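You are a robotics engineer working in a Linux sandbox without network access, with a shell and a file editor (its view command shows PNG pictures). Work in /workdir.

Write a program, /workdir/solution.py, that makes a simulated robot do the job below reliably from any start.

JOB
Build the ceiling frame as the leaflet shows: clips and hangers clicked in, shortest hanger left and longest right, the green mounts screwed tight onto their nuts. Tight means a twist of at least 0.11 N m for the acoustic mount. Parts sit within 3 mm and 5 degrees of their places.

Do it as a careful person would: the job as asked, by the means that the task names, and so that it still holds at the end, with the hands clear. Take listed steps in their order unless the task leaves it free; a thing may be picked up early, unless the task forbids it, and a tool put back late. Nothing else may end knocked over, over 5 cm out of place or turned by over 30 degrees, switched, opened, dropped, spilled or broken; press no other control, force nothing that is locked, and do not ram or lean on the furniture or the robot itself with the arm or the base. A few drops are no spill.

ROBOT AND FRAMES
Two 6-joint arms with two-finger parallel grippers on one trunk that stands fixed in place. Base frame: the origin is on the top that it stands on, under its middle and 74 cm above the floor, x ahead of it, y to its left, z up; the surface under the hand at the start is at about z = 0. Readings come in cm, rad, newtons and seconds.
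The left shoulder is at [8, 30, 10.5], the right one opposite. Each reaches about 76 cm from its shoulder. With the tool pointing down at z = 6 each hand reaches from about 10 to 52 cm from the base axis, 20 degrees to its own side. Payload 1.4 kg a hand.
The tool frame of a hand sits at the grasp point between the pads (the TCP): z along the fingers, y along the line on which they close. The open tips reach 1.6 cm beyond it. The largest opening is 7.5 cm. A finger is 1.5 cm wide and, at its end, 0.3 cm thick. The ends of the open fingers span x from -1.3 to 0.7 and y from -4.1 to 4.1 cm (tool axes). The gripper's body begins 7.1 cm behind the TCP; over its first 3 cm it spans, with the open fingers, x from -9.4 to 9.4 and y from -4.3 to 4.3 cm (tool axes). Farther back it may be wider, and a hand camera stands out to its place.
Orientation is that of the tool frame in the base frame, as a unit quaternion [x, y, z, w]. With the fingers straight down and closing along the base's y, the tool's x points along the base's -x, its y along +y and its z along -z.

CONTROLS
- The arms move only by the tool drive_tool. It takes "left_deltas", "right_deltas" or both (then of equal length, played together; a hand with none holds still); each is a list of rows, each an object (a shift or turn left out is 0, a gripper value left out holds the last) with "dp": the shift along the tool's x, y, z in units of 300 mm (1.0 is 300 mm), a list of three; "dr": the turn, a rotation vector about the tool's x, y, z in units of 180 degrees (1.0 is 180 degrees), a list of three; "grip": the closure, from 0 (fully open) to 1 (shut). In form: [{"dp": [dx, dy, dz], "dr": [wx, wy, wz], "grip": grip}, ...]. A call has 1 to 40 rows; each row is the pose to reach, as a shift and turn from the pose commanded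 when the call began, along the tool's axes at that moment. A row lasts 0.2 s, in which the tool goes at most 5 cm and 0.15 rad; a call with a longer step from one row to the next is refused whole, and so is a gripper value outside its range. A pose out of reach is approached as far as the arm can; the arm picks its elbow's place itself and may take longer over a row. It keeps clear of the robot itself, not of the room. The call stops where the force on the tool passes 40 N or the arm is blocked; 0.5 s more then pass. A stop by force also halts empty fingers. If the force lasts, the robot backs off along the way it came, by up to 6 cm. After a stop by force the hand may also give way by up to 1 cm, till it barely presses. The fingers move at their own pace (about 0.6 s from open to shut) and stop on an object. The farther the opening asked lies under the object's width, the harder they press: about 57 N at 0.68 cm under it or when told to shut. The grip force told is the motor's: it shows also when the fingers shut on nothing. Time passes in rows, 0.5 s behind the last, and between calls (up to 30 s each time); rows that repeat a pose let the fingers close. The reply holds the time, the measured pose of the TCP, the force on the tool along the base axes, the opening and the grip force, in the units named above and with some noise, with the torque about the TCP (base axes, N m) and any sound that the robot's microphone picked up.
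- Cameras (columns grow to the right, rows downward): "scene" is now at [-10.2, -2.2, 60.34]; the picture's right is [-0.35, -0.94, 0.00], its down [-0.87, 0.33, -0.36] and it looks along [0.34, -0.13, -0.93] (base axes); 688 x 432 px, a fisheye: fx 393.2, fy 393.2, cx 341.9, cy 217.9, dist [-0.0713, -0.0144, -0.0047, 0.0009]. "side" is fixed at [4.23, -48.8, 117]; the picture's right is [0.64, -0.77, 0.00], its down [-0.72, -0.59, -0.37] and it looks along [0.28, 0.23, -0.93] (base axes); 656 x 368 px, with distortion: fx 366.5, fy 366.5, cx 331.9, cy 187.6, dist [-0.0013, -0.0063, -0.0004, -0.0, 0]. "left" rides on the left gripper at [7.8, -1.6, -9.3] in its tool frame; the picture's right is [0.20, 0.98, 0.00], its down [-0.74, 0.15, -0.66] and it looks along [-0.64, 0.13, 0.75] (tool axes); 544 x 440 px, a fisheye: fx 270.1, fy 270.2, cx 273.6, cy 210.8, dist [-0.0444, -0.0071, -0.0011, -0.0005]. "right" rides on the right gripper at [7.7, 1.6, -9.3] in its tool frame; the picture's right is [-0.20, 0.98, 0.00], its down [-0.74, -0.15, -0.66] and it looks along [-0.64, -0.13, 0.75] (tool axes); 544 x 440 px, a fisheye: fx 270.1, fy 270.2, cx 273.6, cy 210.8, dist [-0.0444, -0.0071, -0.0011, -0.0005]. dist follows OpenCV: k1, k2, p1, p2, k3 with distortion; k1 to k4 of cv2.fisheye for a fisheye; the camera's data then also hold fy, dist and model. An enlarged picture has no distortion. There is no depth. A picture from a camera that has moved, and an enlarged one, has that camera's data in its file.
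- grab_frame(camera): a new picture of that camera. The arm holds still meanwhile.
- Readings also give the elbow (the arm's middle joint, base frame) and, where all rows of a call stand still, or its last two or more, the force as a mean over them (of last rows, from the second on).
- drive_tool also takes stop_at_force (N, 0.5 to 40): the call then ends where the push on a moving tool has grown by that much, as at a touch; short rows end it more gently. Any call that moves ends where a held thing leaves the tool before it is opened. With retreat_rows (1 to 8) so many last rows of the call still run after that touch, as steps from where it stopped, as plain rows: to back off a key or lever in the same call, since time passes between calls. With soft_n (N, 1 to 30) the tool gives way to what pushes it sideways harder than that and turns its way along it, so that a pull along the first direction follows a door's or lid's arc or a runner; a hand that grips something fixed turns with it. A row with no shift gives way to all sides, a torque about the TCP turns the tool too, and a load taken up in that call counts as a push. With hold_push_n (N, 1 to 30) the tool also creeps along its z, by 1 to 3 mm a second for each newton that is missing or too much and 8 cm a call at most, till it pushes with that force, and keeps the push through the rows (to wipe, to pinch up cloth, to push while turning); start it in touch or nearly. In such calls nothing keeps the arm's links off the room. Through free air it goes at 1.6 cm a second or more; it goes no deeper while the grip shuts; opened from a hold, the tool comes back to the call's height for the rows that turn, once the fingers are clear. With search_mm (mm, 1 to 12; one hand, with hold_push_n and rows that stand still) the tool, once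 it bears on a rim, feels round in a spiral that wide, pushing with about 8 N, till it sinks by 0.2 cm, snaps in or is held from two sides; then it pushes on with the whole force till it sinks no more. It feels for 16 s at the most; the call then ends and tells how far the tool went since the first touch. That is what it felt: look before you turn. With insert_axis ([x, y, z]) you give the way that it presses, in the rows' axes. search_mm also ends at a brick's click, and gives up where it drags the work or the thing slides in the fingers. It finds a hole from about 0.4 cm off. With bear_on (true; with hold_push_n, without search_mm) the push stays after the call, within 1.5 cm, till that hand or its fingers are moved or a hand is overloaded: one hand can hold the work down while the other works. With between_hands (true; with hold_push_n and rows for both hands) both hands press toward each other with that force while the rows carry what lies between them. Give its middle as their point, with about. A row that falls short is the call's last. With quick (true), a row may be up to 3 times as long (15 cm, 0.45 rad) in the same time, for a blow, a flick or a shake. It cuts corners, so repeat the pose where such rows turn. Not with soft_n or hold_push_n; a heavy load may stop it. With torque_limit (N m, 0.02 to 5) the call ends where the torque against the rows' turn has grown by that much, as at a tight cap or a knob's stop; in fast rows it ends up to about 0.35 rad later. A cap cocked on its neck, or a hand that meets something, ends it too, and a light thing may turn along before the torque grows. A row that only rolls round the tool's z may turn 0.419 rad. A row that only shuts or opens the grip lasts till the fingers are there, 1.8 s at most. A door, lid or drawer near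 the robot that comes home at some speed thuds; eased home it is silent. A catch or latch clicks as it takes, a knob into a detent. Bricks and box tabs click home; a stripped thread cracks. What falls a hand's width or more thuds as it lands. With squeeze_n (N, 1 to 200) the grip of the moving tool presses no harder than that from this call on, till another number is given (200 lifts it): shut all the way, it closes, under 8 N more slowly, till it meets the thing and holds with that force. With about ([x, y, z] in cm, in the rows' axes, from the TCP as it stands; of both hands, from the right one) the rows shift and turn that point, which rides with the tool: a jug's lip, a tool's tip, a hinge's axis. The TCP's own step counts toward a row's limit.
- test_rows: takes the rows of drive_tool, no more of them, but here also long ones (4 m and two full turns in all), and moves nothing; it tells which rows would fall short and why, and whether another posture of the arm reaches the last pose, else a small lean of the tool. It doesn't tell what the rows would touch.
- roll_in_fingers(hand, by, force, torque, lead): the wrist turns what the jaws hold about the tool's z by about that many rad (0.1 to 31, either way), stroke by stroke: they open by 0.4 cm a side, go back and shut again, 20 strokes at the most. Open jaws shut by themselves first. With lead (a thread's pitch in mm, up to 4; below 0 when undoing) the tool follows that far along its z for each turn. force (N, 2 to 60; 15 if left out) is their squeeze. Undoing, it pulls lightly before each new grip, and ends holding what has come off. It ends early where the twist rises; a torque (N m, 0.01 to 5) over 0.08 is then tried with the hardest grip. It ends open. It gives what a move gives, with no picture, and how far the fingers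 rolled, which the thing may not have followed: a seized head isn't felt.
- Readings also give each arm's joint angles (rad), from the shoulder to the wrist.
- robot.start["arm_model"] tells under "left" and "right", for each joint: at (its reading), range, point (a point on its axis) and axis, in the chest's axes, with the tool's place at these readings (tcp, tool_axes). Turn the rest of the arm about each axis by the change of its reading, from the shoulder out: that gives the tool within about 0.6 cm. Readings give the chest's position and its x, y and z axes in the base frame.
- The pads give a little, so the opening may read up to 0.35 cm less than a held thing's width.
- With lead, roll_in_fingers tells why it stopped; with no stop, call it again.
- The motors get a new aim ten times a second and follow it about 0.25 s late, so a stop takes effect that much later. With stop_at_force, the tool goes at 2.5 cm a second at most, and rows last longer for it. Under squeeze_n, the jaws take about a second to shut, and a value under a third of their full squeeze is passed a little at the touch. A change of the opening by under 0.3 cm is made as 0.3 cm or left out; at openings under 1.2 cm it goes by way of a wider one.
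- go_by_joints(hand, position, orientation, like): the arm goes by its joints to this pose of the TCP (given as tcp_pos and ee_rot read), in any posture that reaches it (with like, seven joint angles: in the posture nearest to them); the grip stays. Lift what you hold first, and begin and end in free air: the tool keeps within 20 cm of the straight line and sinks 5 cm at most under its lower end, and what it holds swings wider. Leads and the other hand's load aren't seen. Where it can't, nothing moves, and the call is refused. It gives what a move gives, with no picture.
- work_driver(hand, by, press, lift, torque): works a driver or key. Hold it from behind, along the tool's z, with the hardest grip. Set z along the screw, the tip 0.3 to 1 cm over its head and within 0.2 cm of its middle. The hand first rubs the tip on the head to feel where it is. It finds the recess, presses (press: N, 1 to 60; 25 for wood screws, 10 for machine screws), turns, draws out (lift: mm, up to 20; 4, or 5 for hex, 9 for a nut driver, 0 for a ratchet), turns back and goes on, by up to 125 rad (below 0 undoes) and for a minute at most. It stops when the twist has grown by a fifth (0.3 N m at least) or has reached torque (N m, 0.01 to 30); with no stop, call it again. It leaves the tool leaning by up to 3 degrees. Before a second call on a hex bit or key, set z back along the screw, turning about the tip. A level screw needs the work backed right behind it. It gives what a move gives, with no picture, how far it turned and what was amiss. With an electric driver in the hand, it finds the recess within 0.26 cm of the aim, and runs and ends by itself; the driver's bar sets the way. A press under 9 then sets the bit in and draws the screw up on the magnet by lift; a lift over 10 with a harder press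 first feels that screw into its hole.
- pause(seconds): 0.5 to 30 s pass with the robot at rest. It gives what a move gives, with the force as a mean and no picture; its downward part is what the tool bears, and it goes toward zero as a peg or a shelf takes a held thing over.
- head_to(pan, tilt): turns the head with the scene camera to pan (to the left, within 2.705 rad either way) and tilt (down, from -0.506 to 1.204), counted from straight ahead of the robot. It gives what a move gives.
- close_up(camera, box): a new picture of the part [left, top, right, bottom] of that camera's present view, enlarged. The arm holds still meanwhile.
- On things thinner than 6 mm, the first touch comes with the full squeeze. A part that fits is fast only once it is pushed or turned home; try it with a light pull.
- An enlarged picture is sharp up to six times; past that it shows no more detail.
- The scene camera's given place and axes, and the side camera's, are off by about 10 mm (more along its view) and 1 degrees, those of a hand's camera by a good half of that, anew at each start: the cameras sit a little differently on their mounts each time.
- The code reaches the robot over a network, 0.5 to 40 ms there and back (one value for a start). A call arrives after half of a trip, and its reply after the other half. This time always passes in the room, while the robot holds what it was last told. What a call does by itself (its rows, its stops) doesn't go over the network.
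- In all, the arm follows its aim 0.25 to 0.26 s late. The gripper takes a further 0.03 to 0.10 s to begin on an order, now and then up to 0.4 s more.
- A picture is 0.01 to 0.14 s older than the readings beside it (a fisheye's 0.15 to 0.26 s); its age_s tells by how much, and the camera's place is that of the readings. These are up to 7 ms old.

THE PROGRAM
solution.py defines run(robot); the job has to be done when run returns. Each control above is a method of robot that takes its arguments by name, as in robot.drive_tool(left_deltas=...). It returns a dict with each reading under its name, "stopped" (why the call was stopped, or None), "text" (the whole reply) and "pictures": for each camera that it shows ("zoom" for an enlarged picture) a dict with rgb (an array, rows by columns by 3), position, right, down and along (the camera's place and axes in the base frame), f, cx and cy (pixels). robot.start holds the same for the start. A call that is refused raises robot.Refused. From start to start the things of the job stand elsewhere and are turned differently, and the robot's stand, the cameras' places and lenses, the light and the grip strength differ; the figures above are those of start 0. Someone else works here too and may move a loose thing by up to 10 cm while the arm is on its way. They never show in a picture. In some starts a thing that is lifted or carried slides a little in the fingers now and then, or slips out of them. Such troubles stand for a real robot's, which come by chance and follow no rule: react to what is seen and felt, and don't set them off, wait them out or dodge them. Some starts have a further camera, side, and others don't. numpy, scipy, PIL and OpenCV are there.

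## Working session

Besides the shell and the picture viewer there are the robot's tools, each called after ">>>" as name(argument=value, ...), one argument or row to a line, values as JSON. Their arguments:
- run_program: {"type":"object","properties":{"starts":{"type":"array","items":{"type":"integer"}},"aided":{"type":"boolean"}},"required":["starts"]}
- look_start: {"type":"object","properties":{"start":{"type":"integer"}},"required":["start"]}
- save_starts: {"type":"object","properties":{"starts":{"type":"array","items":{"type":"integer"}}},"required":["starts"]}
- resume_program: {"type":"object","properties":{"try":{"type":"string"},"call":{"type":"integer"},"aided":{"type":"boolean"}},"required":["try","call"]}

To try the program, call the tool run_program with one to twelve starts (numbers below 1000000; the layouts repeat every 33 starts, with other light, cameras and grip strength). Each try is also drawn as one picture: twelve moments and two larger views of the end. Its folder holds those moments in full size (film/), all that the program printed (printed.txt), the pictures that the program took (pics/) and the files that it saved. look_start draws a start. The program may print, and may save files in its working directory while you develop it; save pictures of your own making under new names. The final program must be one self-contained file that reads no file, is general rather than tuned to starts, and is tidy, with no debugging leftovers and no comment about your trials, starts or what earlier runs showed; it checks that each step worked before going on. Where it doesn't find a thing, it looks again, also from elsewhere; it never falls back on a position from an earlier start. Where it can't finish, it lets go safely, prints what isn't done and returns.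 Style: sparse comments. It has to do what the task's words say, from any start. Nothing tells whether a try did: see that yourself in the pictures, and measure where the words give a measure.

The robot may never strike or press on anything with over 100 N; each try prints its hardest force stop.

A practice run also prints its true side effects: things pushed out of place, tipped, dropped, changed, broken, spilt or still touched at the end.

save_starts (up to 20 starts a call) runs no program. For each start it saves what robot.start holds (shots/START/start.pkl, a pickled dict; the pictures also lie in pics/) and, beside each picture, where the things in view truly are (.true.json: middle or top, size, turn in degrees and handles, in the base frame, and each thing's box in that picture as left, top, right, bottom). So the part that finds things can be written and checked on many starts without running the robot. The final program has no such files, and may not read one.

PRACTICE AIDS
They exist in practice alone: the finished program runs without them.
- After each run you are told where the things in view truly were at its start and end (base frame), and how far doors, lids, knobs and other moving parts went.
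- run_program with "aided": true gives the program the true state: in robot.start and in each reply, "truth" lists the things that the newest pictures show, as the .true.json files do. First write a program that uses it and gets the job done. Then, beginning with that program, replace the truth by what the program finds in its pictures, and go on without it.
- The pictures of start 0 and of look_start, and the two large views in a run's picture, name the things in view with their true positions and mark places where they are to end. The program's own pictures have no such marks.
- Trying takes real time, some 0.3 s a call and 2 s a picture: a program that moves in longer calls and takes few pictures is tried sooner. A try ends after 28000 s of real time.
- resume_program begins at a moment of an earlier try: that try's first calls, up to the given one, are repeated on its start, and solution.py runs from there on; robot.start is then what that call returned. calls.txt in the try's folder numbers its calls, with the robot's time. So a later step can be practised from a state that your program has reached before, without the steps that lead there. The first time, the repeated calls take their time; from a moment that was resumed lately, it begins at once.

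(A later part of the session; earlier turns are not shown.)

```bash
cd /workdir; mkdir -p dev out; cat > dev/mont.py <<'E'
import sys,cv2,numpy as np
def mont(files,cols,out,scale=1.0,label=True):
    ims=[]
    for f in files:
        im=cv2.imread(f) if isinstance(f,str) else f
        if im is None: im=np.zeros((100,100,3),np.uint8)
        if scale!=1: im=cv2.resize(im,None,fx=scale,fy=scale,interpolation=cv2.INTER_AREA if scale<1 else cv2.INTER_CUBIC)
        if label and isinstance(f,str): cv2.putText(im,f[-32:],(3,14),0,0.45,(0,255,255),1)
        ims.append(im)
    h=max(i.shape[0] for i in ims);w=max(i.shape[1] for i in ims)
    rows=(len(ims)+cols-1)//cols
    M=np.zeros((rows*h,cols*w,3),np.uint8)
    for k,i in enumerate(ims):
        M[k//cols*h:k//cols*h+i.shape[0],k%cols*w:k%cols*w+i.shape[1]]=i
    cv2.imwrite(out,M)
if __name__=='__main__':
    mont(sys.argv[4:],int(sys.argv[2]),sys.argv[1],float(sys.argv[3]))
E
python3 dev/mont.py out/m.png 3 1 shots/{0,1,2,3,4,5,6,7,8}/pics/000_scene.png; python3 dev/mont.py out/m2.png 3 1 shots/{9,10,11,12,13,14,15,16,17}/pics/000_scene.png
python3 - <<'E'
import json,glob,pickle
for s in range(33):
    th={}
    for f in glob.glob(f'shots/{s}/pics/*.true.json'):
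        for t in json.load(open(f))['things']:
            th[(t['name'],tuple(t['centre']))]=t
    st=pickle.load(open(f'shots/{s}/start.pkl','rb'))
    print(s,len(th),list(st['pictures']),st['head pan, tilt'],st['chest position'],st['left_tcp_pos'],st['right_tcp_pos'], st['pictures']['scene']['position'])
    for n in ['long channel','short channel','saddle clip','short hanger','medium hanger','long hanger','acoustic mount']:
        print('   ',n,[(t['centre'][0],t['centre'][1],int(t['yaw'])) for k,t in th.items() if k[0]==n])
    print('   other',[t for k,t in th.items() if k[0] not in ['long channel','short channel','saddle clip','short hanger','medium hanger','long hanger','acoustic mount']])
E
```

```text
0 16 ['scene', 'right', 'left', 'side'] [-0.363, 1.201] [0.02, -0.01, 10.49] [39.67, 29.64, 11.66] [39.66, -29.69, 12.19] [-10.2   -2.2   60.34]
    long channel [(33.3, -37.6, 177), (24.8, -46.5, -3)]
    short channel [(30.0, 5.6, -5), (33.1, 14.6, -3), (25.9, 25.4, -2)]
    saddle clip [(15.7, -60.3, -174), (24.7, -71.5, -103), (30.1, -55.8, -113), (32.9, -70.3, 54), (51.2, -61.1, 5), (55.6, -70.0, -142)]
    short hanger [(33.0, 35.4, 150)]
    medium hanger [(51.3, 27.1, 9)]
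    long hanger [(20.1, 35.8, 151)]
    acoustic mount [(55.7, 8.6, -62), (48.6, 10.0, -17)]
   other []
1 16 ['scene', 'right', 'left', 'side'] [0.108, 1.201] [-0.0, 0.01, 10.49] [19.85, 52.38, 11.64] [39.69, -29.67, 12.18] [-9.9   0.66 60.51]
    long channel [(34.2, -10.5, 1), (41.4, -18.5, -1)]
    short channel [(33.6, 36.3, -170), (33.0, 44.5, 0), (34.4, 52.5, 1)]
    saddle clip [(18.7, -22.0, -61), (20.5, -32.0, 116), (36.3, -28.9, -138), (38.1, -40.7, 128), (47.3, -30.7, -58), (55.9, -36.6, -77)]
    short hanger [(25.0, 62.0, -46)]
    medium hanger [(43.0, 65.0, 128)]
    long hanger [(13.9, 63.4, 32)]
    acoustic mount [(49.8, 34.4, -90), (54.6, 46.3, -110)]
   other []
2 16 ['scene', 'right', 'left', 'side'] [-0.264, 1.012] [0.02, 0.0, 10.5] [39.21, 29.65, 11.73] [39.6, -29.68, 12.18] [-8.57 -2.   61.81]
    long channel [(28.2, -24.1, 9), (29.7, -34.3, -2)]
    short channel [(14.1, -6.1, 82), (22.3, 21.0, 12), (36.6, 36.2, -4)]
    saddle clip [(16.6, -49.6, -125), (22.9, -58.5, -149), (34.9, -50.6, 21), (25.0, -50.0, -116), (51.0, -37.6, -80), (53.4, -47.1, 157)]
    short hanger [(38.0, 47.2, -28)]
    medium hanger [(27.9, 50.5, -110)]
    long hanger [(18.1, 45.4, -52)]
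    acoustic mount [(44.0, 20.5, 54), (46.3, 28.3, -105)]
   other []
3 16 ['scene', 'right', 'left', 'side'] [-0.201, 0.862] [-0.01, -0.0, 10.48] [39.58, 29.69, 12.11] [39.67, -29.74, 12.16] [-7.43 -1.74 63.06]
    long channel [(32.7, -33.3, 0), (37.6, -42.4, -6)]
    short channel [(34.5, 11.0, 0), (35.4, 19.8, 0), (41.1, 29.4, -4)]
    saddle clip [(11.4, -44.7, -70), (10.2, -56.9, -9), (32.4, -53.2, -117), (16.2, -68.0, -65), (49.4, -51.2, -105), (44.7, -59.3, -58)]
    short hanger [(32.7, 38.8, -8)]
    medium hanger [(50.1, 38.4, -7)]
    long hanger [(19.6, 35.3, 24)]
    acoustic mount [(51.1, 15.1, 4), (51.0, 22.1, -98)]
   other []
4 16 ['scene', 'right', 'left', 'side'] [-0.209, 1.072] [-0.01, 0.0, 10.5] [39.71, 29.7, 11.69] [18.61, -52.95, 12.21] [-8.92 -1.5  61.38]
    long channel [(27.5, -40.4, 176), (39.3, -49.5, -1)]
    short channel [(33.0, 4.9, -2), (39.5, 14.3, -3), (30.5, 21.3, 0)]
    saddle clip [(15.6, -48.8, -103), (25.0, -63.1, -55), (32.9, -57.0, -69), (44.1, -71.9, -71), (41.0, -58.4, -98), (49.5, -59.0, -5)]
    short hanger [(18.5, 38.5, 175)]
    medium hanger [(54.9, 37.1, 106)]
    long hanger [(11.0, 16.6, -162)]
    acoustic mount [(55.4, 6.5, -7), (61.2, 13.1, -152)]
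   other []
5 16 ['scene', 'right', 'left', 'side'] [0.003, 0.84] [0.01, -0.02, 10.49] [19.23, 62.64, 11.52] [39.63, -29.68, 12.17] [-6.970e+00  4.000e-02  6.308e+01]
    long channel [(33.5, 0.8, -176), (36.5, -8.5, 1)]
    short channel [(23.3, 44.8, 6), (20.1, 54.9, -3), (33.0, 62.5, -1)]
    saddle clip [(13.4, -4.8, -55), (28.4, -32.3, -46), (31.4, -20.9, -72), (37.3, -33.9, 174), (49.5, -19.2, 165), (51.9, -28.7, 179)]
    short hanger [(41.1, 75.4, 67)]
    medium hanger [(52.0, 72.7, 24)]
    long hanger [(23.0, 74.5, 82)]
    acoustic mount [(41.3, 48.1, 75), (61.7, 49.4, 104)]
   other []
6 16 ['scene', 'right', 'left', 'side'] [-0.054, 1.103] [-0.02, 0.01, 10.51] [39.64, 29.69, 11.66] [39.76, -29.72, 12.18] [-9.05 -0.38 61.14]
    long channel [(36.0, -39.8, 4), (52.8, -48.9, -178)]
    short channel [(23.7, 39.7, 6), (32.7, 10.6, -24), (33.7, 23.4, -2)]
    saddle clip [(14.4, -47.9, -172), (12.8, -66.9, -48), (37.4, -58.2, -120), (32.8, -72.8, -20), (55.2, -59.0, 23), (28.2, -58.6, -116)]
    short hanger [(24.4, 32.2, 13)]
    medium hanger [(45.5, 34.3, -124)]
    long hanger [(12.6, 17.9, -161)]
    acoustic mount [(53.3, 4.8, -84), (60.3, 14.0, 105)]
   other []
7 16 ['scene', 'right', 'left', 'side'] [-0.171, 1.138] [0.0, 0.0, 10.51] [25.65, 47.99, 11.57] [27.18, -46.23, 12.08] [-9.42 -1.14 60.9 ]
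    long channel [(21.0, -17.8, -14), (43.9, -28.9, 0)]
    short channel [(33.9, 25.4, 6), (33.0, 34.5, 0), (38.2, 46.0, 176)]
    saddle clip [(21.5, -39.0, 3), (10.8, -46.8, -96), (29.6, -41.3, -129), (27.5, -50.3, -108), (44.2, -47.2, 171), (53.5, -51.2, 176)]
    short hanger [(34.5, 53.2, -174)]
    medium hanger [(54.2, 55.1, 148)]
    long hanger [(18.5, 47.1, -121)]
    acoustic mount [(50.9, 30.4, -71), (60.0, 32.5, 45)]
   other []
8 16 ['scene', 'right', 'left', 'side'] [0.478, 1.028] [0.0, 0.01, 10.5] [18.87, 62.77, 11.63] [39.72, -29.64, 12.2] [-9.27  3.48 61.7 ]
    long channel [(33.1, -0.8, -2), (25.0, -8.6, 178)]
    short channel [(29.9, 46.7, 3), (33.0, 54.5, 0), (35.6, 62.3, 0)]
    saddle clip [(3.7, -12.0, 140), (23.5, -21.1, 131), (34.6, -22.7, -13), (23.2, -32.6, 111), (46.2, -11.0, -27), (45.6, -27.9, -44)]
    short hanger [(34.3, 78.4, -147)]
    medium hanger [(50.5, 69.6, -11)]
    long hanger [(15.3, 75.2, -23)]
    acoustic mount [(46.9, 46.3, -7), (62.5, 50.8, 33)]
   other []
9 16 ['scene', 'right', 'left', 'side'] [-0.093, 1.011] [-0.02, -0.01, 10.5] [39.84, 29.67, 11.48] [39.8, -29.7, 12.46] [-8.33 -0.71 61.82]
    long channel [(30.3, -39.6, -6), (41.2, -48.8, -178)]
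    short channel [(27.7, 5.0, -3), (30.8, 13.6, -7), (26.2, 25.6, -2)]
    saddle clip [(18.6, -51.4, 78), (7.9, -57.1, 33), (32.6, -60.0, -84), (34.8, -69.7, 29), (48.9, -59.3, -84), (44.7, -68.7, -132)]
    short hanger [(35.5, 36.5, -17)]
    medium hanger [(50.6, 35.7, 19)]
    long hanger [(15.1, 42.2, 53)]
    acoustic mount [(46.9, 7.5, -74), (53.7, 16.1, -68)]
   other []
10 16 ['scene', 'right', 'left', 'side'] [0.021, 1.07] [0.02, -0.01, 10.5] [39.62, 29.64, 11.86] [39.57, -29.65, 12.39] [-8.76  0.16 61.38]
    long channel [(35.6, -41.2, 0), (29.6, -49.1, -6)]
    short channel [(35.4, 15.3, 104), (14.7, -4.2, 108), (12.3, 17.1, 0)]
    saddle clip [(26.0, -62.0, -75), (19.2, -60.3, 86), (33.0, -57.6, -91), (26.1, -72.9, 125), (41.7, -58.2, -109), (52.7, -58.5, 153)]
    short hanger [(35.5, 35.8, -54)]
    medium hanger [(47.5, 36.0, -71)]
    long hanger [(18.0, 27.6, -44)]
    acoustic mount [(46.5, 8.2, 140), (56.0, 12.4, -19)]
   other []
11 16 ['scene', 'right', 'left', 'side'] [-0.161, 1.201] [0.0, -0.01, 10.49] [39.64, 29.64, 11.7] [39.75, -29.67, 12.16] [-9.95 -0.98 60.51]
    long channel [(27.4, -24.9, -6), (35.5, -35.9, 2)]
    short channel [(34.3, 21.2, 9), (29.7, 29.8, 2), (28.6, 37.1, 0)]
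    saddle clip [(14.4, -45.7, -60), (4.9, -48.1, 102), (32.1, -45.5, -31), (29.0, -54.7, -84), (42.0, -44.6, 87), (37.3, -55.7, -22)]
    short hanger [(30.4, 48.4, 153)]
    medium hanger [(41.0, 46.5, -171)]
    long hanger [(14.4, 47.1, 21)]
    acoustic mount [(49.7, 23.9, 87), (59.4, 29.3, -120)]
   other []
12 16 ['scene', 'right', 'left', 'side'] [0.178, 0.606] [0.01, -0.01, 10.5] [18.9, 62.74, 11.63] [39.68, -29.65, 12.22] [-6.08  1.79 65.46]
    long channel [(35.6, 0.2, 0), (48.7, -7.9, -6)]
    short channel [(31.2, 45.7, 0), (14.0, 55.0, 3), (33.0, 62.5, -1)]
    saddle clip [(24.4, -9.9, 7), (23.7, -33.7, -117), (25.7, -19.2, -98), (36.4, -18.1, -92), (35.0, -29.0, -59), (52.8, -25.3, -104)]
    short hanger [(31.7, 72.0, 84)]
    medium hanger [(40.2, 71.7, -159)]
    long hanger [(19.6, 73.8, -161)]
    acoustic mount [(51.8, 53.7, -57), (56.5, 61.9, 20)]
   other []
13 16 ['scene', 'right', 'left', 'side'] [-0.08, 1.042] [0.01, 0.0, 10.5] [39.7, 29.67, 11.68] [39.68, -29.73, 12.18] [-8.57 -0.6  61.58]
    long channel [(21.4, -50.5, 175), (39.5, -59.0, 178)]
    short channel [(34.7, -4.1, 0), (35.5, 7.4, -5), (12.2, 2.3, 69)]
    saddle clip [(15.2, -60.9, 20), (22.9, -72.8, -39), (31.4, -68.8, -92), (30.7, -76.7, -92), (47.1, -71.2, -99), (38.3, -67.3, -92)]
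    short hanger [(44.8, 26.5, 128)]
    medium hanger [(44.6, 19.5, 99)]
    long hanger [(31.8, 19.6, 104)]
    acoustic mount [(54.5, -0.6, -148), (64.5, -0.5, 57)]
   other []
14 16 ['scene', 'right', 'left', 'side'] [0.175, 0.97] [0.01, 0.01, 10.51] [39.71, 29.67, 11.69] [39.69, -29.7, 12.21] [-8.11  1.38 62.15]
    long channel [(31.4, -30.5, 4), (47.7, -38.7, 177)]
    short channel [(16.2, 14.5, -175), (34.5, 22.4, 0), (28.3, 30.8, 3)]
    saddle clip [(18.2, -47.8, -111), (26.4, -52.0, 93), (26.3, -42.9, -3), (28.3, -63.3, -11), (55.0, -50.9, 103), (41.0, -61.8, 8)]
    short hanger [(35.8, 39.8, 88)]
    medium hanger [(33.6, 48.9, 153)]
    long hanger [(17.4, 42.6, -124)]
    acoustic mount [(50.0, 16.2, -94), (56.9, 19.8, -29)]
   other []
15 16 ['scene', 'right', 'left', 'side'] [-0.028, 0.792] [0.0, -0.02, 10.5] [39.6, 29.7, 11.75] [39.59, -29.67, 12.26] [-6.84 -0.26 63.67]
    long channel [(36.4, -40.9, -1), (39.1, -75.8, 178)]
    short channel [(33.9, 6.6, -2), (31.8, 15.2, 3), (26.5, 22.6, 0)]
    saddle clip [(19.5, -50.3, 158), (11.6, -59.1, -36), (35.2, -59.4, -131), (25.7, -59.0, 81), (40.4, -48.9, -24), (40.8, -67.6, 18)]
    short hanger [(37.7, 37.0, -123)]
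    medium hanger [(50.2, 37.0, -148)]
    long hanger [(21.0, 34.3, 133)]
    acoustic mount [(59.5, 9.1, 127), (48.8, 19.6, -177)]
   other []
16 16 ['scene', 'right', 'left', 'side'] [-0.007, 1.15] [-0.01, -0.0, 10.5] [18.91, 62.71, 11.93] [39.39, -29.7, 12.49] [-9.430e+00 -5.000e-02  6.083e+01]
    long channel [(31.2, 1.1, -1), (39.1, -7.2, -179)]
    short channel [(21.6, 42.7, -171), (29.0, 51.4, 1), (34.2, 59.8, 2)]
    saddle clip [(11.3, -2.9, 1), (28.7, -15.5, -62), (43.0, -20.7, -87), (30.7, -30.5, 114), (59.9, -3.6, 46), (45.0, -29.3, -105)]
    short hanger [(34.6, 78.9, 159)]
    medium hanger [(31.2, 70.2, 35)]
    long hanger [(14.4, 71.8, -15)]
    acoustic mount [(45.8, 48.9, -48), (56.7, 54.2, -44)]
   other []
17 16 ['scene', 'right', 'left', 'side'] [0.127, 0.794] [-0.0, 0.01, 10.5] [39.75, 29.7, 11.69] [39.64, -29.66, 12.2] [-6.93  1.16 63.65]
    long channel [(29.0, -10.1, 0), (25.5, -17.9, 3)]
    short channel [(28.6, 34.7, 4), (34.5, 43.5, -4), (26.7, 54.5, -171)]
    saddle clip [(24.4, -34.9, 131), (30.0, -44.1, 114), (30.6, -25.3, -92), (37.7, -36.3, -92), (42.8, -25.9, -77), (48.5, -34.6, 8)]
    short hanger [(32.2, 65.4, 28)]
    medium hanger [(52.3, 53.2, -132)]
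    long hanger [(17.5, 65.6, 152)]
    acoustic mount [(51.7, 43.0, -155), (64.0, 47.9, -125)]
   other []
18 16 ['scene', 'right', 'left', 'side'] [-0.195, 1.065] [-0.01, -0.01, 10.5] [39.41, 29.67, 11.91] [39.31, -29.66, 12.43] [-8.87 -1.42 61.42]
    long channel [(26.9, -39.6, -7), (39.3, -48.8, 4)]
    short channel [(32.2, 5.5, 9), (35.4, 15.1, -2), (30.4, 23.7, 2)]
    saddle clip [(14.4, -52.1, -100), (16.5, -69.3, -142), (37.4, -57.0, -104), (35.5, -68.3, -27), (48.2, -58.7, -58), (50.5, -72.0, -165)]
    short hanger [(38.4, 37.6, -33)]
    medium hanger [(49.9, 30.5, 161)]
    long hanger [(18.2, 35.0, -28)]
    acoustic mount [(48.4, 4.4, 38), (60.9, 14.0, 95)]
   other []
19 16 ['scene', 'right', 'left', 'side'] [-0.396, 1.197] [0.02, 0.01, 10.52] [39.68, 29.67, 11.72] [39.69, -29.65, 12.21] [-10.31  -2.38  60.54]
    long channel [(32.6, -49.2, -3), (38.0, -58.2, -2)]
    short channel [(21.2, -4.8, 166), (33.0, 4.5, 0), (18.0, 11.6, 4)]
    saddle clip [(3.9, -56.1, -84), (13.0, -77.2, 152), (27.0, -68.9, -122), (32.8, -79.0, -22), (52.6, -65.7, -101), (43.5, -78.4, -8)]
    short hanger [(33.6, 17.8, -90)]
    medium hanger [(53.4, 17.7, 123)]
    long hanger [(19.1, 27.0, 70)]
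    acoustic mount [(45.1, -6.4, -138), (59.1, 8.5, 55)]
   other []
20 16 ['scene', 'right', 'left', 'side'] [-0.593, 1.201] [0.01, 0.0, 10.5] [39.66, 29.63, 11.7] [39.61, -29.68, 12.24] [-10.91  -3.43  60.51]
    long channel [(34.1, -48.3, 1), (47.0, -58.8, 0)]
    short channel [(30.6, -3.7, -5), (33.4, 5.2, -3), (33.0, 12.5, -1)]
    saddle clip [(14.3, -64.1, -9), (19.0, -76.2, -6), (22.8, -68.5, -145), (36.9, -75.9, 160), (39.4, -67.2, -114), (54.0, -77.4, -96)]
    short hanger [(31.5, 22.6, -85)]
    medium hanger [(43.5, 20.7, -126)]
    long hanger [(12.5, 11.5, -85)]
    acoustic mount [(52.4, -1.8, -94), (52.3, 15.5, -25)]
   other []
21 16 ['scene', 'right', 'left', 'side'] [-0.473, 0.939] [-0.01, 0.0, 10.5] [39.4, 29.66, 11.73] [39.61, -29.69, 12.19] [-8.68 -3.74 62.39]
    long channel [(34.9, -51.0, 1), (41.0, -58.3, 0)]
    short channel [(34.2, 1.7, -178), (10.4, 6.7, 99), (28.1, 9.1, -4)]
    saddle clip [(23.9, -69.5, -92), (11.0, -80.3, 46), (20.6, -61.0, -123), (30.0, -83.3, 63), (53.8, -73.2, -82), (45.6, -72.8, 174)]
    short hanger [(37.1, 26.6, 129)]
    medium hanger [(49.7, 20.9, 31)]
    long hanger [(17.7, 29.0, 115)]
    acoustic mount [(53.1, -1.1, -29), (52.0, 10.0, -176)]
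   other []
22 16 ['scene', 'right', 'left', 'side'] [0.093, 1.005] [-0.01, 0.02, 10.51] [39.67, 29.67, 11.68] [39.66, -29.73, 12.19] [-8.28  0.72 61.87]
    long channel [(34.7, -29.4, -2), (34.5, -39.0, -6)]
    short channel [(10.5, 4.2, -82), (39.4, 49.1, 10), (33.3, 19.8, 165)]
    saddle clip [(23.6, -53.1, 21), (16.1, -58.4, -81), (32.6, -48.4, -16), (28.0, -62.5, 40), (47.1, -59.2, 133), (49.2, -50.6, -78)]
    short hanger [(33.9, 37.6, 18)]
    medium hanger [(50.4, 40.6, -97)]
    long hanger [(22.1, 32.9, -152)]
    acoustic mount [(50.9, 14.6, -110), (45.7, 31.1, -156)]
   other []
23 16 ['scene', 'right', 'left', 'side'] [-0.178, 1.11] [0.01, -0.01, 10.51] [39.78, 29.6, 11.18] [39.7, -29.62, 12.21] [-9.2  -1.22 61.1 ]
    long channel [(31.9, -40.0, 2), (44.7, -49.3, -175)]
    short channel [(29.8, 7.4, -2), (35.0, 15.2, 4), (33.0, 22.5, -1)]
    saddle clip [(12.1, -57.5, -60), (18.2, -68.2, 141), (20.2, -53.4, -97), (44.4, -69.0, -16), (39.4, -59.7, -93), (28.4, -65.5, -2)]
    short hanger [(35.1, 36.8, 45)]
    medium hanger [(55.0, 24.1, 102)]
    long hanger [(20.0, 31.6, -162)]
    acoustic mount [(45.9, 6.5, -99), (59.9, 13.0, 87)]
   other []
24 16 ['scene', 'right', 'left', 'side'] [0.457, 0.749] [-0.0, -0.01, 10.51] [39.66, 29.67, 11.73] [39.73, -29.67, 12.24] [-7.57  4.15 64.07]
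    long channel [(25.0, 2.5, 161), (33.9, -9.8, -2)]
    short channel [(36.5, 46.1, 0), (33.9, 54.3, -2), (35.3, 63.6, 10)]
    saddle clip [(16.1, -17.8, -99), (24.4, -23.2, -34), (36.0, -17.7, -102), (25.3, -30.7, 165), (59.2, -19.4, 163), (50.7, -30.3, 164)]
    short hanger [(21.1, 73.7, -81)]
    medium hanger [(35.9, 77.0, 51)]
    long hanger [(7.2, 69.1, 13)]
    acoustic mount [(62.8, 48.7, 163), (50.4, 52.8, 72)]
   other []
25 16 ['scene', 'right', 'left', 'side'] [-0.234, 0.981] [-0.0, 0.0, 10.5] [39.69, 29.69, 11.72] [39.75, -29.67, 12.2] [-8.3  -1.82 62.05]
    long channel [(29.1, -28.8, -4), (35.5, -38.4, 3)]
    short channel [(8.9, 11.0, -12), (33.1, 22.4, -9), (33.8, 34.8, 2)]
    saddle clip [(24.9, -51.4, 135), (16.3, -59.3, 155), (33.2, -48.1, -166), (33.2, -57.2, -175), (40.9, -56.8, 98), (50.1, -54.1, -171)]
    short hanger [(32.5, 41.0, 0)]
    medium hanger [(35.8, 49.6, -110)]
    long hanger [(24.9, 45.6, -118)]
    acoustic mount [(43.8, 14.0, -113), (58.9, 23.0, 36)]
   other []
26 16 ['scene', 'right', 'left', 'side'] [-0.096, 0.876] [-0.01, 0.0, 10.5] [39.58, 29.66, 11.7] [39.63, -29.66, 12.2] [-7.4  -0.83 62.92]
    long channel [(34.5, -30.8, 5), (36.7, -39.6, 2)]
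    short channel [(25.1, 17.1, 3), (33.0, 25.3, -2), (24.3, 33.2, 177)]
    saddle clip [(13.2, -45.3, -5), (9.7, -54.6, -104), (32.5, -47.5, -90), (21.5, -49.2, 1), (38.3, -47.7, 92), (31.3, -56.9, 126)]
    short hanger [(21.1, 48.5, 151)]
    medium hanger [(46.9, 44.3, -176)]
    long hanger [(14.0, 41.1, 179)]
    acoustic mount [(43.3, 15.9, 82), (59.1, 21.7, -119)]
   other []
27 16 ['scene', 'right', 'left', 'side'] [-0.257, 0.951] [-0.0, -0.01, 10.49] [39.67, 29.65, 11.7] [39.68, -29.7, 12.19] [-8.12 -2.06 62.31]
    long channel [(35.7, -39.8, 2), (41.7, -48.1, 0)]
    short channel [(26.6, 6.5, 4), (32.9, 15.6, 0), (33.0, 22.5, -1)]
    saddle clip [(10.0, -47.4, -13), (15.4, -61.8, -172), (31.9, -56.7, -90), (26.9, -64.9, 152), (47.2, -58.9, -125), (37.5, -69.0, -120)]
    short hanger [(37.7, 34.0, 42)]
    medium hanger [(51.3, 31.5, -81)]
    long hanger [(25.7, 31.4, -19)]
    acoustic mount [(48.0, 4.6, -168), (58.7, 11.5, 119)]
   other []
28 16 ['scene', 'right', 'left', 'side'] [-0.026, 1.148] [-0.01, 0.01, 10.5] [19.57, 52.64, 11.66] [39.71, -29.64, 12.21] [-9.41 -0.16 60.84]
    long channel [(24.6, -9.8, 5), (28.9, -18.3, 2)]
    short channel [(32.5, 35.6, 0), (22.3, 42.9, -177), (33.8, 50.9, 2)]
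    saddle clip [(26.8, -28.5, -59), (26.2, -38.5, 17), (35.0, -29.6, 58), (47.0, -35.7, 104), (52.5, -16.1, 14), (38.6, -38.4, -25)]
    short hanger [(35.0, 63.1, -126)]
    medium hanger [(46.9, 61.9, -111)]
    long hanger [(15.3, 61.2, 93)]
    acoustic mount [(67.1, 40.6, -177), (49.9, 39.0, -89)]
   other []
29 16 ['scene', 'right', 'left', 'side'] [0.159, 0.691] [-0.01, 0.0, 10.51] [39.7, 29.65, 11.71] [39.67, -29.66, 12.21] [-6.43  1.54 64.62]
    long channel [(31.5, -15.5, 0), (40.9, -23.4, 0)]
    short channel [(25.1, 31.5, 4), (24.8, 40.7, 0), (28.0, 47.5, -1)]
    saddle clip [(20.0, -26.2, 93), (18.8, -43.2, 95), (31.3, -34.9, -13), (25.5, -46.4, -73), (44.3, -34.7, 122), (40.5, -47.0, 7)]
    short hanger [(33.4, 62.2, 27)]
    medium hanger [(46.6, 45.9, 133)]
    long hanger [(3.7, 54.9, -94)]
    acoustic mount [(53.6, 35.9, 88), (60.7, 37.6, -28)]
   other []
30 16 ['scene', 'right', 'left', 'side'] [0.098, 0.846] [0.01, 0.0, 10.49] [18.94, 62.77, 11.58] [39.68, -29.65, 12.2] [-7.21  0.87 63.19]
    long channel [(32.3, 0.9, -7), (35.6, -7.6, 1)]
    short channel [(30.7, 45.2, 4), (35.6, 53.0, 4), (11.1, 69.9, -99)]
    saddle clip [(16.9, -15.6, 40), (26.1, -30.0, -101), (36.6, -17.4, 65), (26.8, -17.4, -88), (50.5, -17.8, -178), (47.2, -27.3, -59)]
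    short hanger [(23.8, 63.7, -5)]
    medium hanger [(41.7, 70.9, 94)]
    long hanger [(24.9, 78.6, 12)]
    acoustic mount [(47.9, 44.1, -113), (52.4, 57.4, 35)]
   other []
31 16 ['scene', 'right', 'left', 'side'] [0.536, 1.098] [-0.01, 0.01, 10.51] [39.66, 29.65, 11.77] [39.69, -29.68, 12.2] [-9.96  3.58 61.19]
    long channel [(23.6, 0.1, -176), (38.2, -9.0, 0)]
    short channel [(29.3, 45.8, 0), (26.6, 53.4, -179), (27.6, 70.2, 89)]
    saddle clip [(14.5, -15.2, -76), (19.5, -23.7, -105), (41.2, -21.2, -114), (29.4, -28.1, 27), (58.5, -18.6, 132), (54.3, -27.4, 16)]
    short hanger [(35.3, 76.5, 59)]
    medium hanger [(42.7, 69.7, -70)]
    long hanger [(14.3, 73.9, -122)]
    acoustic mount [(49.9, 54.4, 142), (46.8, 46.4, -167)]
   other []
32 16 ['scene', 'right', 'left', 'side'] [-0.084, 1.201] [0.02, 0.02, 10.51] [39.6, 29.72, 11.72] [39.7, -29.67, 12.17] [-9.89 -0.51 60.51]
    long channel [(34.2, -30.2, -1), (36.5, -38.5, 1)]
    short channel [(21.3, 14.9, 179), (38.2, 24.3, 4), (28.2, 36.3, 0)]
    saddle clip [(22.9, -48.3, -82), (16.0, -62.2, 166), (30.3, -46.8, -91), (25.0, -58.2, -47), (47.9, -48.9, -124), (56.2, -60.8, -171)]
    short hanger [(35.6, 44.6, 179)]
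    medium hanger [(47.5, 41.0, 81)]
    long hanger [(19.6, 46.2, 53)]
    acoustic mount [(57.5, 18.6, -48), (56.3, 27.2, -121)]
   other []
```

View /workdir/out/m.png

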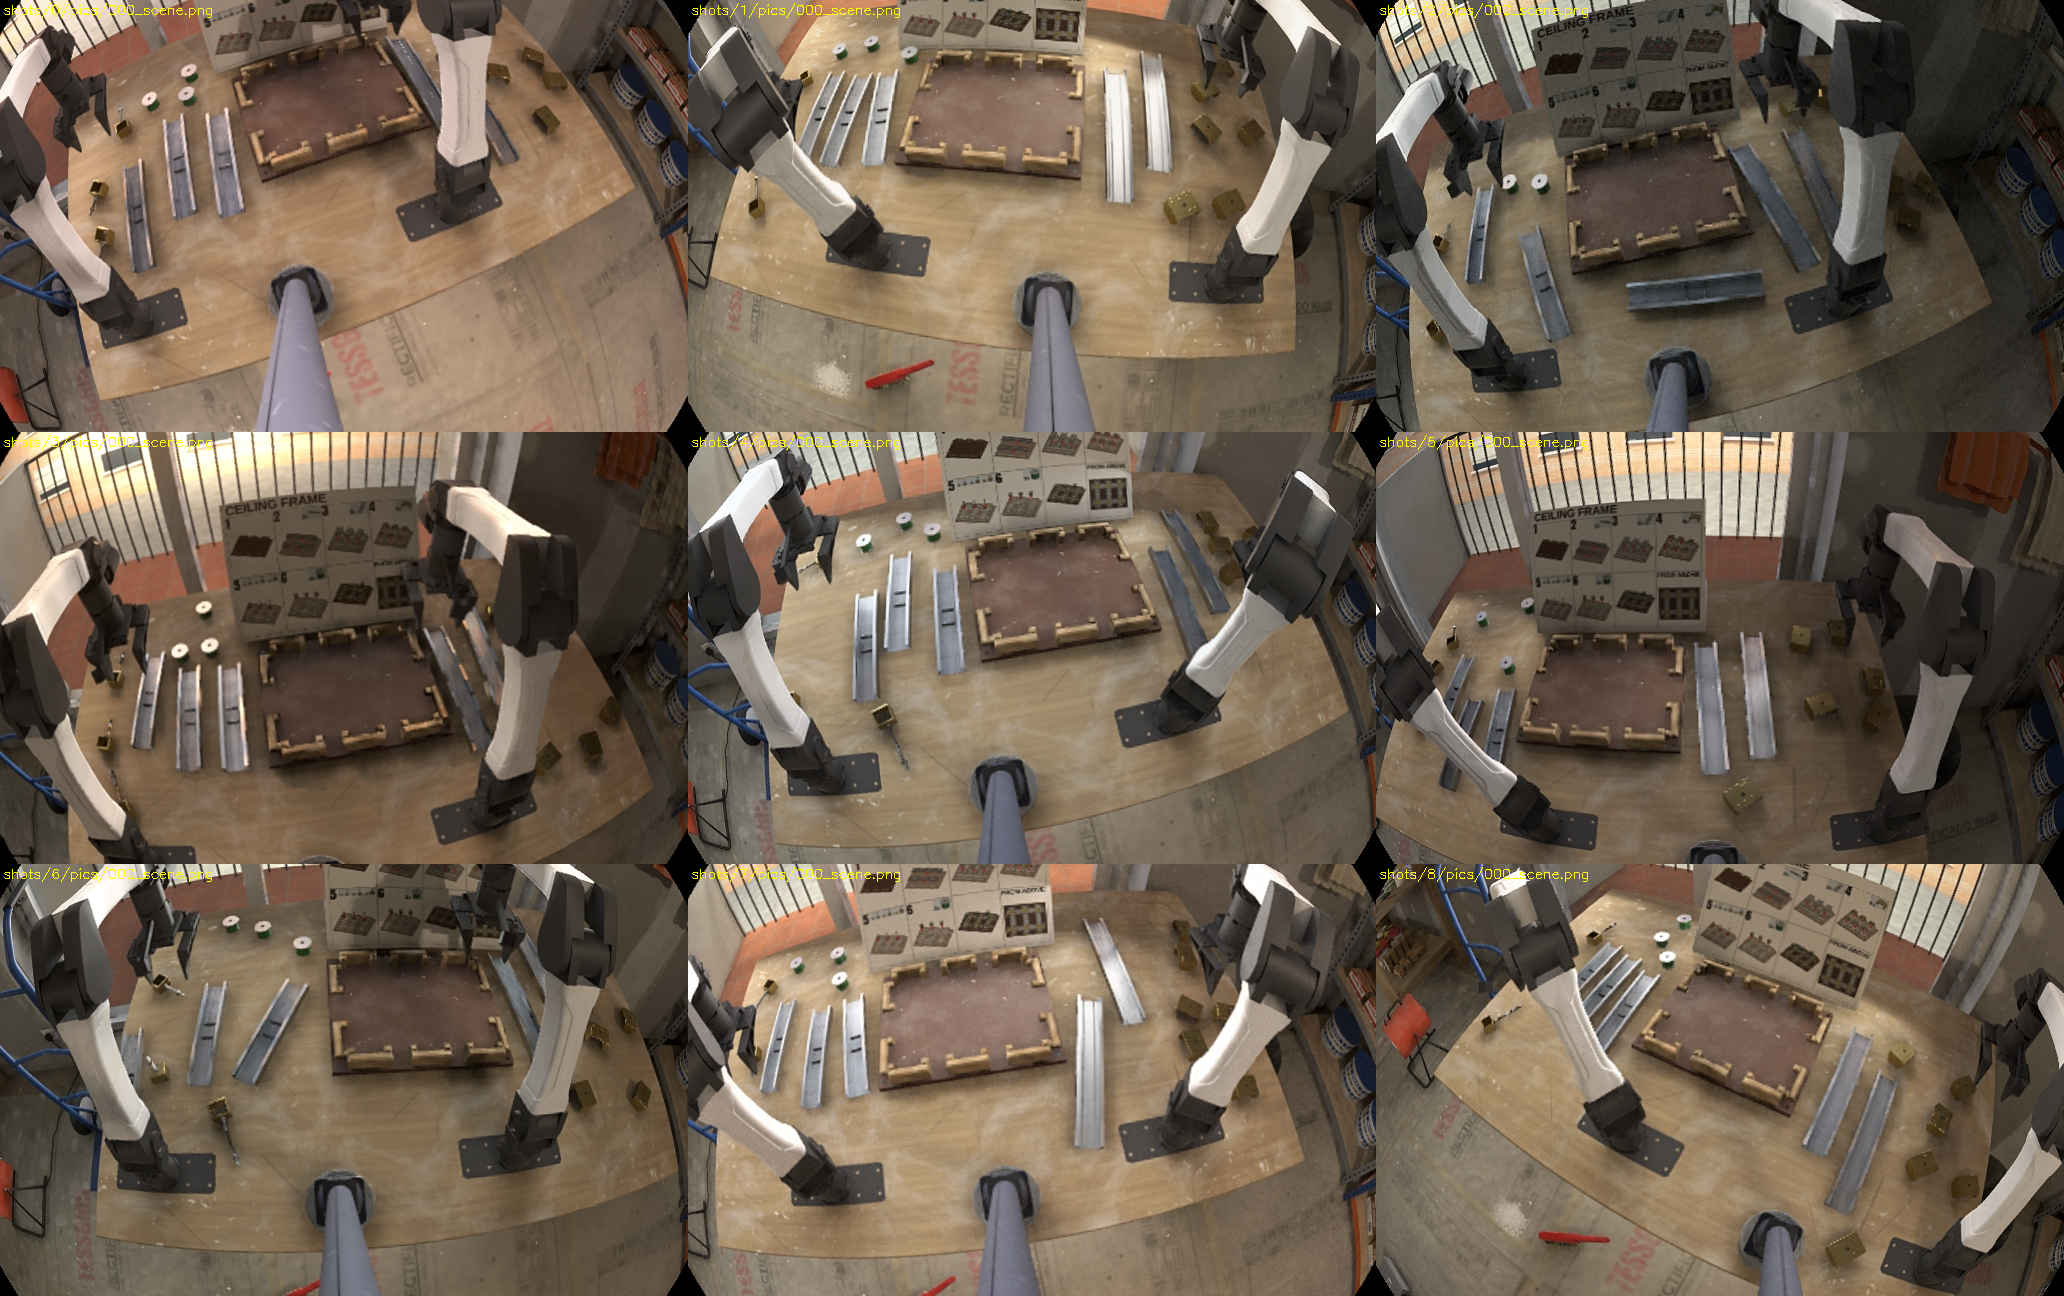

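```bash
cd /workdir; cat > solution.py <<'E'
import numpy as np, cv2
def run(robot):
    print(robot.start.get('truth'))
    def cu(cam,box,name):
        r=robot.close_up(camera=cam,box=box)
        p=r['pictures']['zoom']
        print(name,p['rgb'].shape,{k:v for k,v in p.items() if k!='rgb'})
        return r
    r=cu('scene',[220,0,410,100],'a')
    print(r['text'])
    r=robot.head_to(pan=0.1,tilt=0.65)
    print(r['text'],r['pictures'].keys())
    r=robot.grab_frame(camera='scene')
    print(r['text'])
    x0,y0,x1,y1=225,95,405,255
    cu('scene',[x0,y0,x1,y1],'l')
    for i in range(2):
        for j in range(2):
            cu('scene',[225+i*85,100+j*70,225+i*85+100,100+j*70+80],'l')
E
```

```text
(no output)
```

>>> run_program(
  starts=[1],
  aided=true,
)

```text
start 1: the program ran to its end; ended at 2 s after 8 calls; force stops 0; side effects: none; picture: runs/003_start1/film.png
truly, at the start (base frame, cm): long channel middle [34.2, -10.5, 0.9], turned 1.0 degrees; long channel middle [41.4, -18.5, 0.9], turned -1.0 degrees; short channel middle [33.6, 36.3, 0.9], turned -170.0 degrees; short channel middle [33.0, 44.5, 0.9], turned 0.0 degrees; short channel middle [34.4, 52.5, 0.9], turned 1.0 degrees; saddle clip middle [18.7, -22.0, 1.6], turned -61.0 degrees; saddle clip middle [20.5, -32.0, 1.6], turned 116.0 degrees; saddle clip middle [36.3, -28.9, 1.6], turned -138.0 degrees; saddle clip middle [38.1, -40.7, 1.6], turned 128.0 degrees; saddle clip middle [47.3, -30.7, 1.6], turned -58.0 degrees; saddle clip middle [55.9, -36.6, 1.6], turned -77.0 degrees; short hanger middle [25.0, 62.0, 1.3], turned -46.0 degrees; medium hanger middle [43.0, 65.0, 1.3], turned 128.0 degrees; long hanger middle [13.9, 63.4, 1.0], turned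 32.0 degrees; acoustic mount middle [49.8, 34.4, 1.5], turned -90.0 degrees; acoustic mount middle [54.6, 46.3, 1.5], turned -110.0 degrees
truly, at the end (base frame, cm): long channel middle [34.2, -10.5, 0.9], turned 1.0 degrees; long channel middle [41.4, -18.5, 0.9], turned -1.0 degrees; short channel middle [33.6, 36.3, 0.9], turned -170.0 degrees; short channel middle [33.0, 44.5, 0.9], turned 0.0 degrees; short channel middle [34.4, 52.5, 0.9], turned 1.0 degrees; saddle clip middle [18.7, -22.0, 1.6], turned -61.0 degrees; saddle clip middle [20.5, -32.0, 1.6], turned 116.0 degrees; saddle clip middle [36.3, -28.9, 1.6], turned -138.0 degrees; saddle clip middle [38.1, -40.7, 1.6], turned 128.0 degrees; saddle clip middle [47.3, -30.7, 1.6], turned -58.0 degrees; saddle clip middle [55.9, -36.6, 1.6], turned -77.0 degrees; short hanger middle [25.0, 62.0, 1.3], turned -46.0 degrees; medium hanger middle [43.0, 65.0, 1.3], turned 128.0 degrees; long hanger middle [13.9, 63.4, 1.0], turned 32.0 degrees; acoustic mount middle [49.8, 34.4, 1.5], turned -90.0 degrees; acoustic mount middle [54.6, 46.3, 1.5], turned -110.0 degrees
': [3.8, 3.8, 2.9], 'yaw': -90.0, 'tilt': 0, 'foot_top_z': [0.0, 2.9]}, {'name': 'acoustic mount', 'centre': [54.6, 46.3, 1.5], 'size': [3.8, 3.8, 2.9], 'yaw': -110.0, 'tilt': 0, 'foot_top_z': [0.0, 2.9]}]
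a (688, 688, 3) {'position': array([-9.9 ,  0.66, 60.51]), 'right': array([ 0.1073, -0.9942,  0.    ]), 'down': array([-0.9267, -0.1   , -0.3624]), 'along': array([ 0.3603,  0.0389, -0.932 ]), 'f': 1187.3, 'cx': 447.1, 'cy': 928.7, 'age_s': 0.18}
3.02 times; it has an f, cx and cy of its own
clock: 1.5
left_tcp_pos: [19.86, 52.38, 11.64]
left_ee_rot: [0.0, 1.0, 0.004, -0.002]
left_wrist_force: [-0.2, 0.1, -0.1]
left_wrist_torque: [0.03, 0.01, 0.0]
left_grip_width: 7.49
left_finger_force: 0.0
left_joint angles: [-0.881, 0.059, 0.0, 1.799, 1.278, 1.58, -0.881]
left_elbow: [8.31, 32.81, 36.89]
right_tcp_pos: [39.69, -29.65, 12.18]
right_ee_rot: [0.0, 1.0, 0.003, -0.012]
right_wrist_force: [1.1, -0.3, -0.1]
right_wrist_torque: [-0.02, -0.01, -0.02]
right_grip_width: 7.49
right_finger_force: 0.1
right_joint angles: [0.007, 0.452, 0.0, 1.286, 1.429, 1.566, 0.007]
right_elbow: [19.48, -29.91, 34.29]
chest position: [-0.0, 0.01, 10.49]
chest axes: [[1.0, 0.0, 0.0], [0.0, 1.0, 0.0], [0.0, 0.0, 1.0]]
head pan, tilt: [0.099, 0.648] dict_keys([])
taken
l (688, 688, 3) {'position': array([-6.16,  0.98, 65.05]), 'right': array([ 0.0998, -0.995 ,  0.    ]), 'down': array([-0.6006, -0.0603, -0.7973]), 'along': array([ 0.7933,  0.0796, -0.6036]), 'f': 1399.9, 'cx': 451.4, 'cy': 512.4, 'age_s': 0.2}
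l (688, 688, 3) {'position': array([-6.16,  0.99, 65.05]), 'right': array([ 0.0998, -0.995 ,  0.    ]), 'down': array([-0.6005, -0.0602, -0.7973]), 'along': array([ 0.7933,  0.0796, -0.6036]), 'f': 2475.8, 'cx': 795.1, 'cy': 864.8, 'age_s': 0.194}
l (688, 688, 3) {'position': array([-6.16,  0.99, 65.05]), 'right': array([ 0.0998, -0.995 ,  0.    ]), 'down': array([-0.6005, -0.0602, -0.7973]), 'along': array([ 0.7933,  0.0796, -0.6036]), 'f': 2566.5, 'cx': 797.4, 'cy': 398.3, 'age_s': 0.187}
l (688, 688, 3) {'position': array([-6.16,  0.99, 65.05]), 'right': array([ 0.0998, -0.995 ,  0.    ]), 'down': array([-0.6005, -0.0602, -0.7973]), 'along': array([ 0.7933,  0.0796, -0.6035]), 'f': 2566.5, 'cx': 218.3, 'cy': 873.0, 'age_s': 0.18}
l (688, 688, 3) {'position': array([-6.16,  0.99, 65.05]), 'right': array([ 0.0998, -0.995 ,  0.    ]), 'down': array([-0.6005, -0.0602, -0.7973]), 'along': array([ 0.7933,  0.0796, -0.6035]), 'f': 2566.5, 'cx': 222.3, 'cy': 397.2, 'age_s': 0.207}
```

```bash
cd /workdir; ls runs/003_start1 runs/003_start1/pics; cat runs/003_start1/calls.txt; cd runs/003_start1/pics; python3 /workdir/dev/mont.py /workdir/out/m.png 2 1 $(ls *zoom.png | tail -4 | awk '{a[NR]=$0} END{print a[1],a[3],a[2],a[4]}')
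```

```text
runs/003_start1:
calls.txt
film
film.png
pics
printed.txt
solution.py

runs/003_start1/pics:
000_left.json
000_left.png
000_right.json
000_right.png
000_scene.json
000_scene.png
000_side.json
000_side.png
001_zoom.json
001_zoom.png
003_scene.json
003_scene.png
004_zoom.json
004_zoom.png
005_zoom.json
005_zoom.png
006_zoom.json
006_zoom.png
007_zoom.json
007_zoom.png
008_zoom.json
008_zoom.png
1 0.1 s close_up
2 1.5 s head_to
3 1.5 s grab_frame
4 1.6 s close_up
5 1.6 s close_up
6 1.7 s close_up
7 1.8 s close_up
8 1.8 s close_up
```

View /workdir/out/m.png

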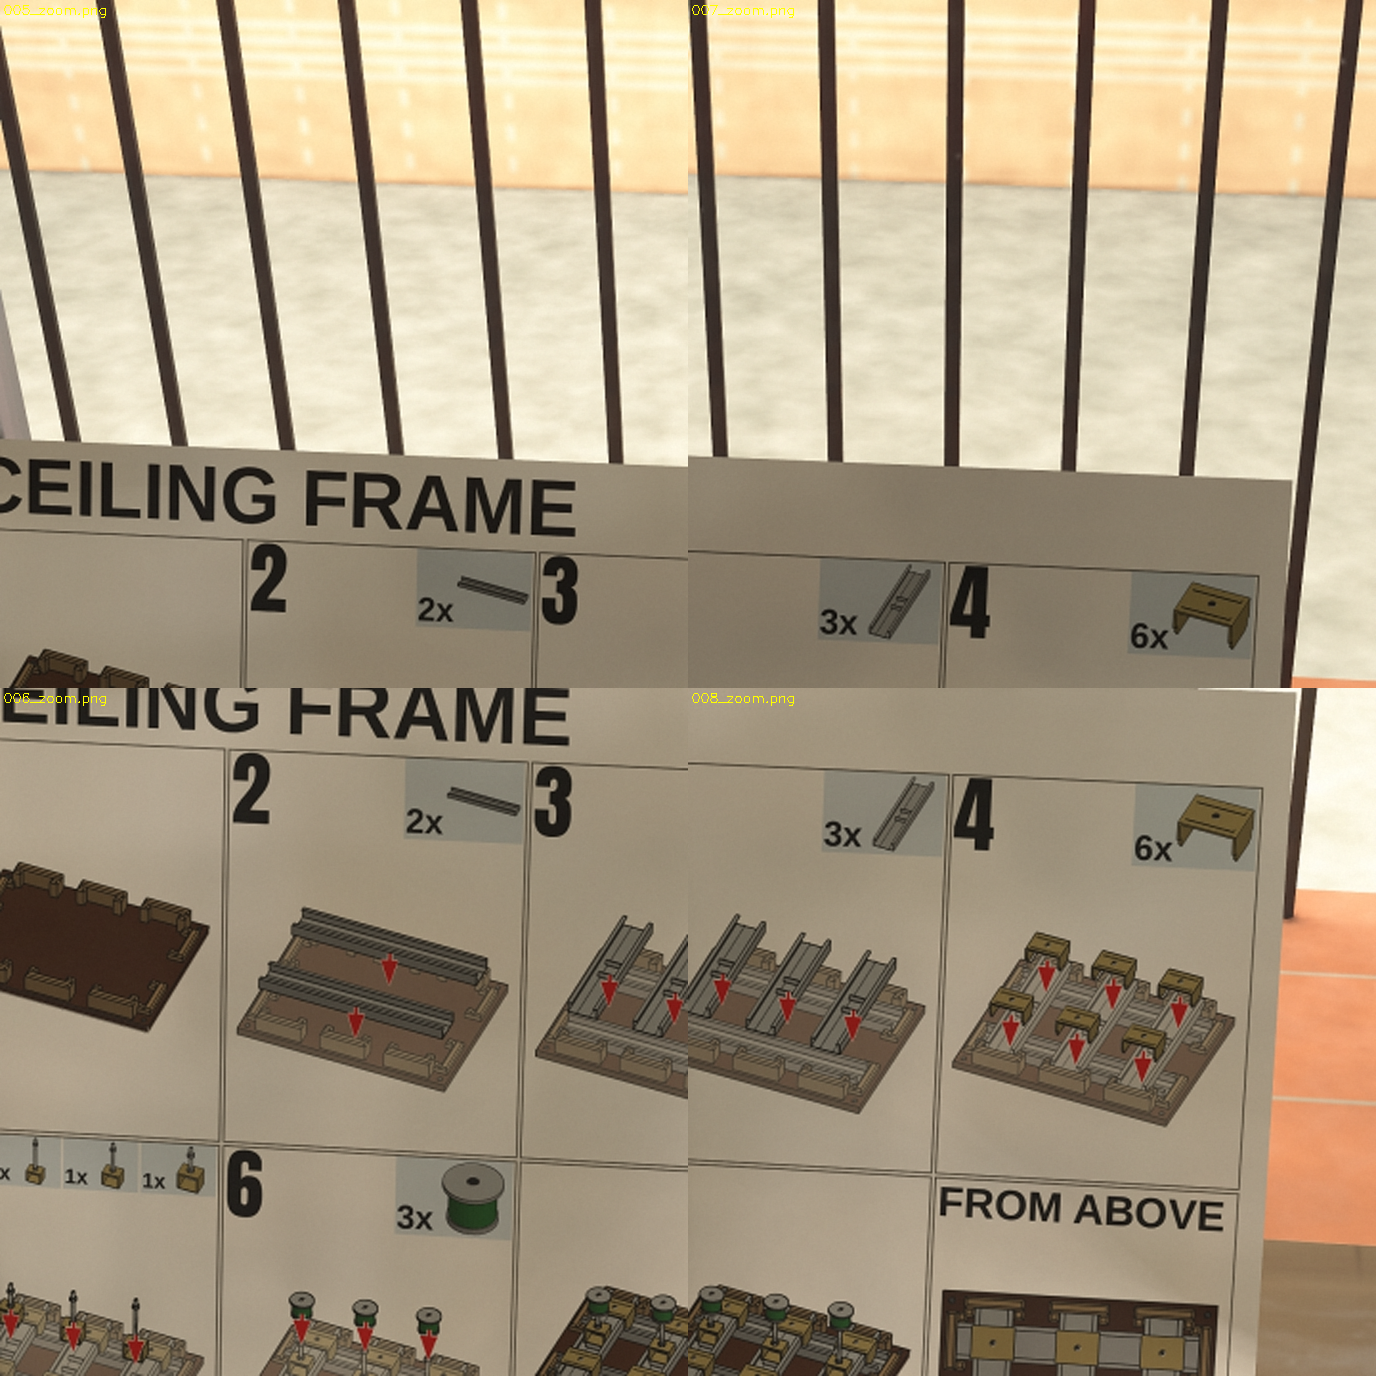

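```bash
cd /workdir; cat > solution.py <<'E'
import numpy as np, cv2, time
def run(robot):
    def cu(cam,box):
        r=robot.close_up(camera=cam,box=[int(b) for b in box])
        print(r['text'])
        return r
    r=robot.head_to(pan=0.1,tilt=0.65)
    for j in range(2):
        for i in range(4):
            cx=240+i*47; cy=215+j*55
            cu('scene',[cx-30,cy-30,cx+30,cy+30])
    r=robot.head_to(pan=0.25,tilt=0.95)
    r=robot.grab_frame(camera='scene')
    cu('scene',[260,100,500,340])
E
```

```text
(no output)
```

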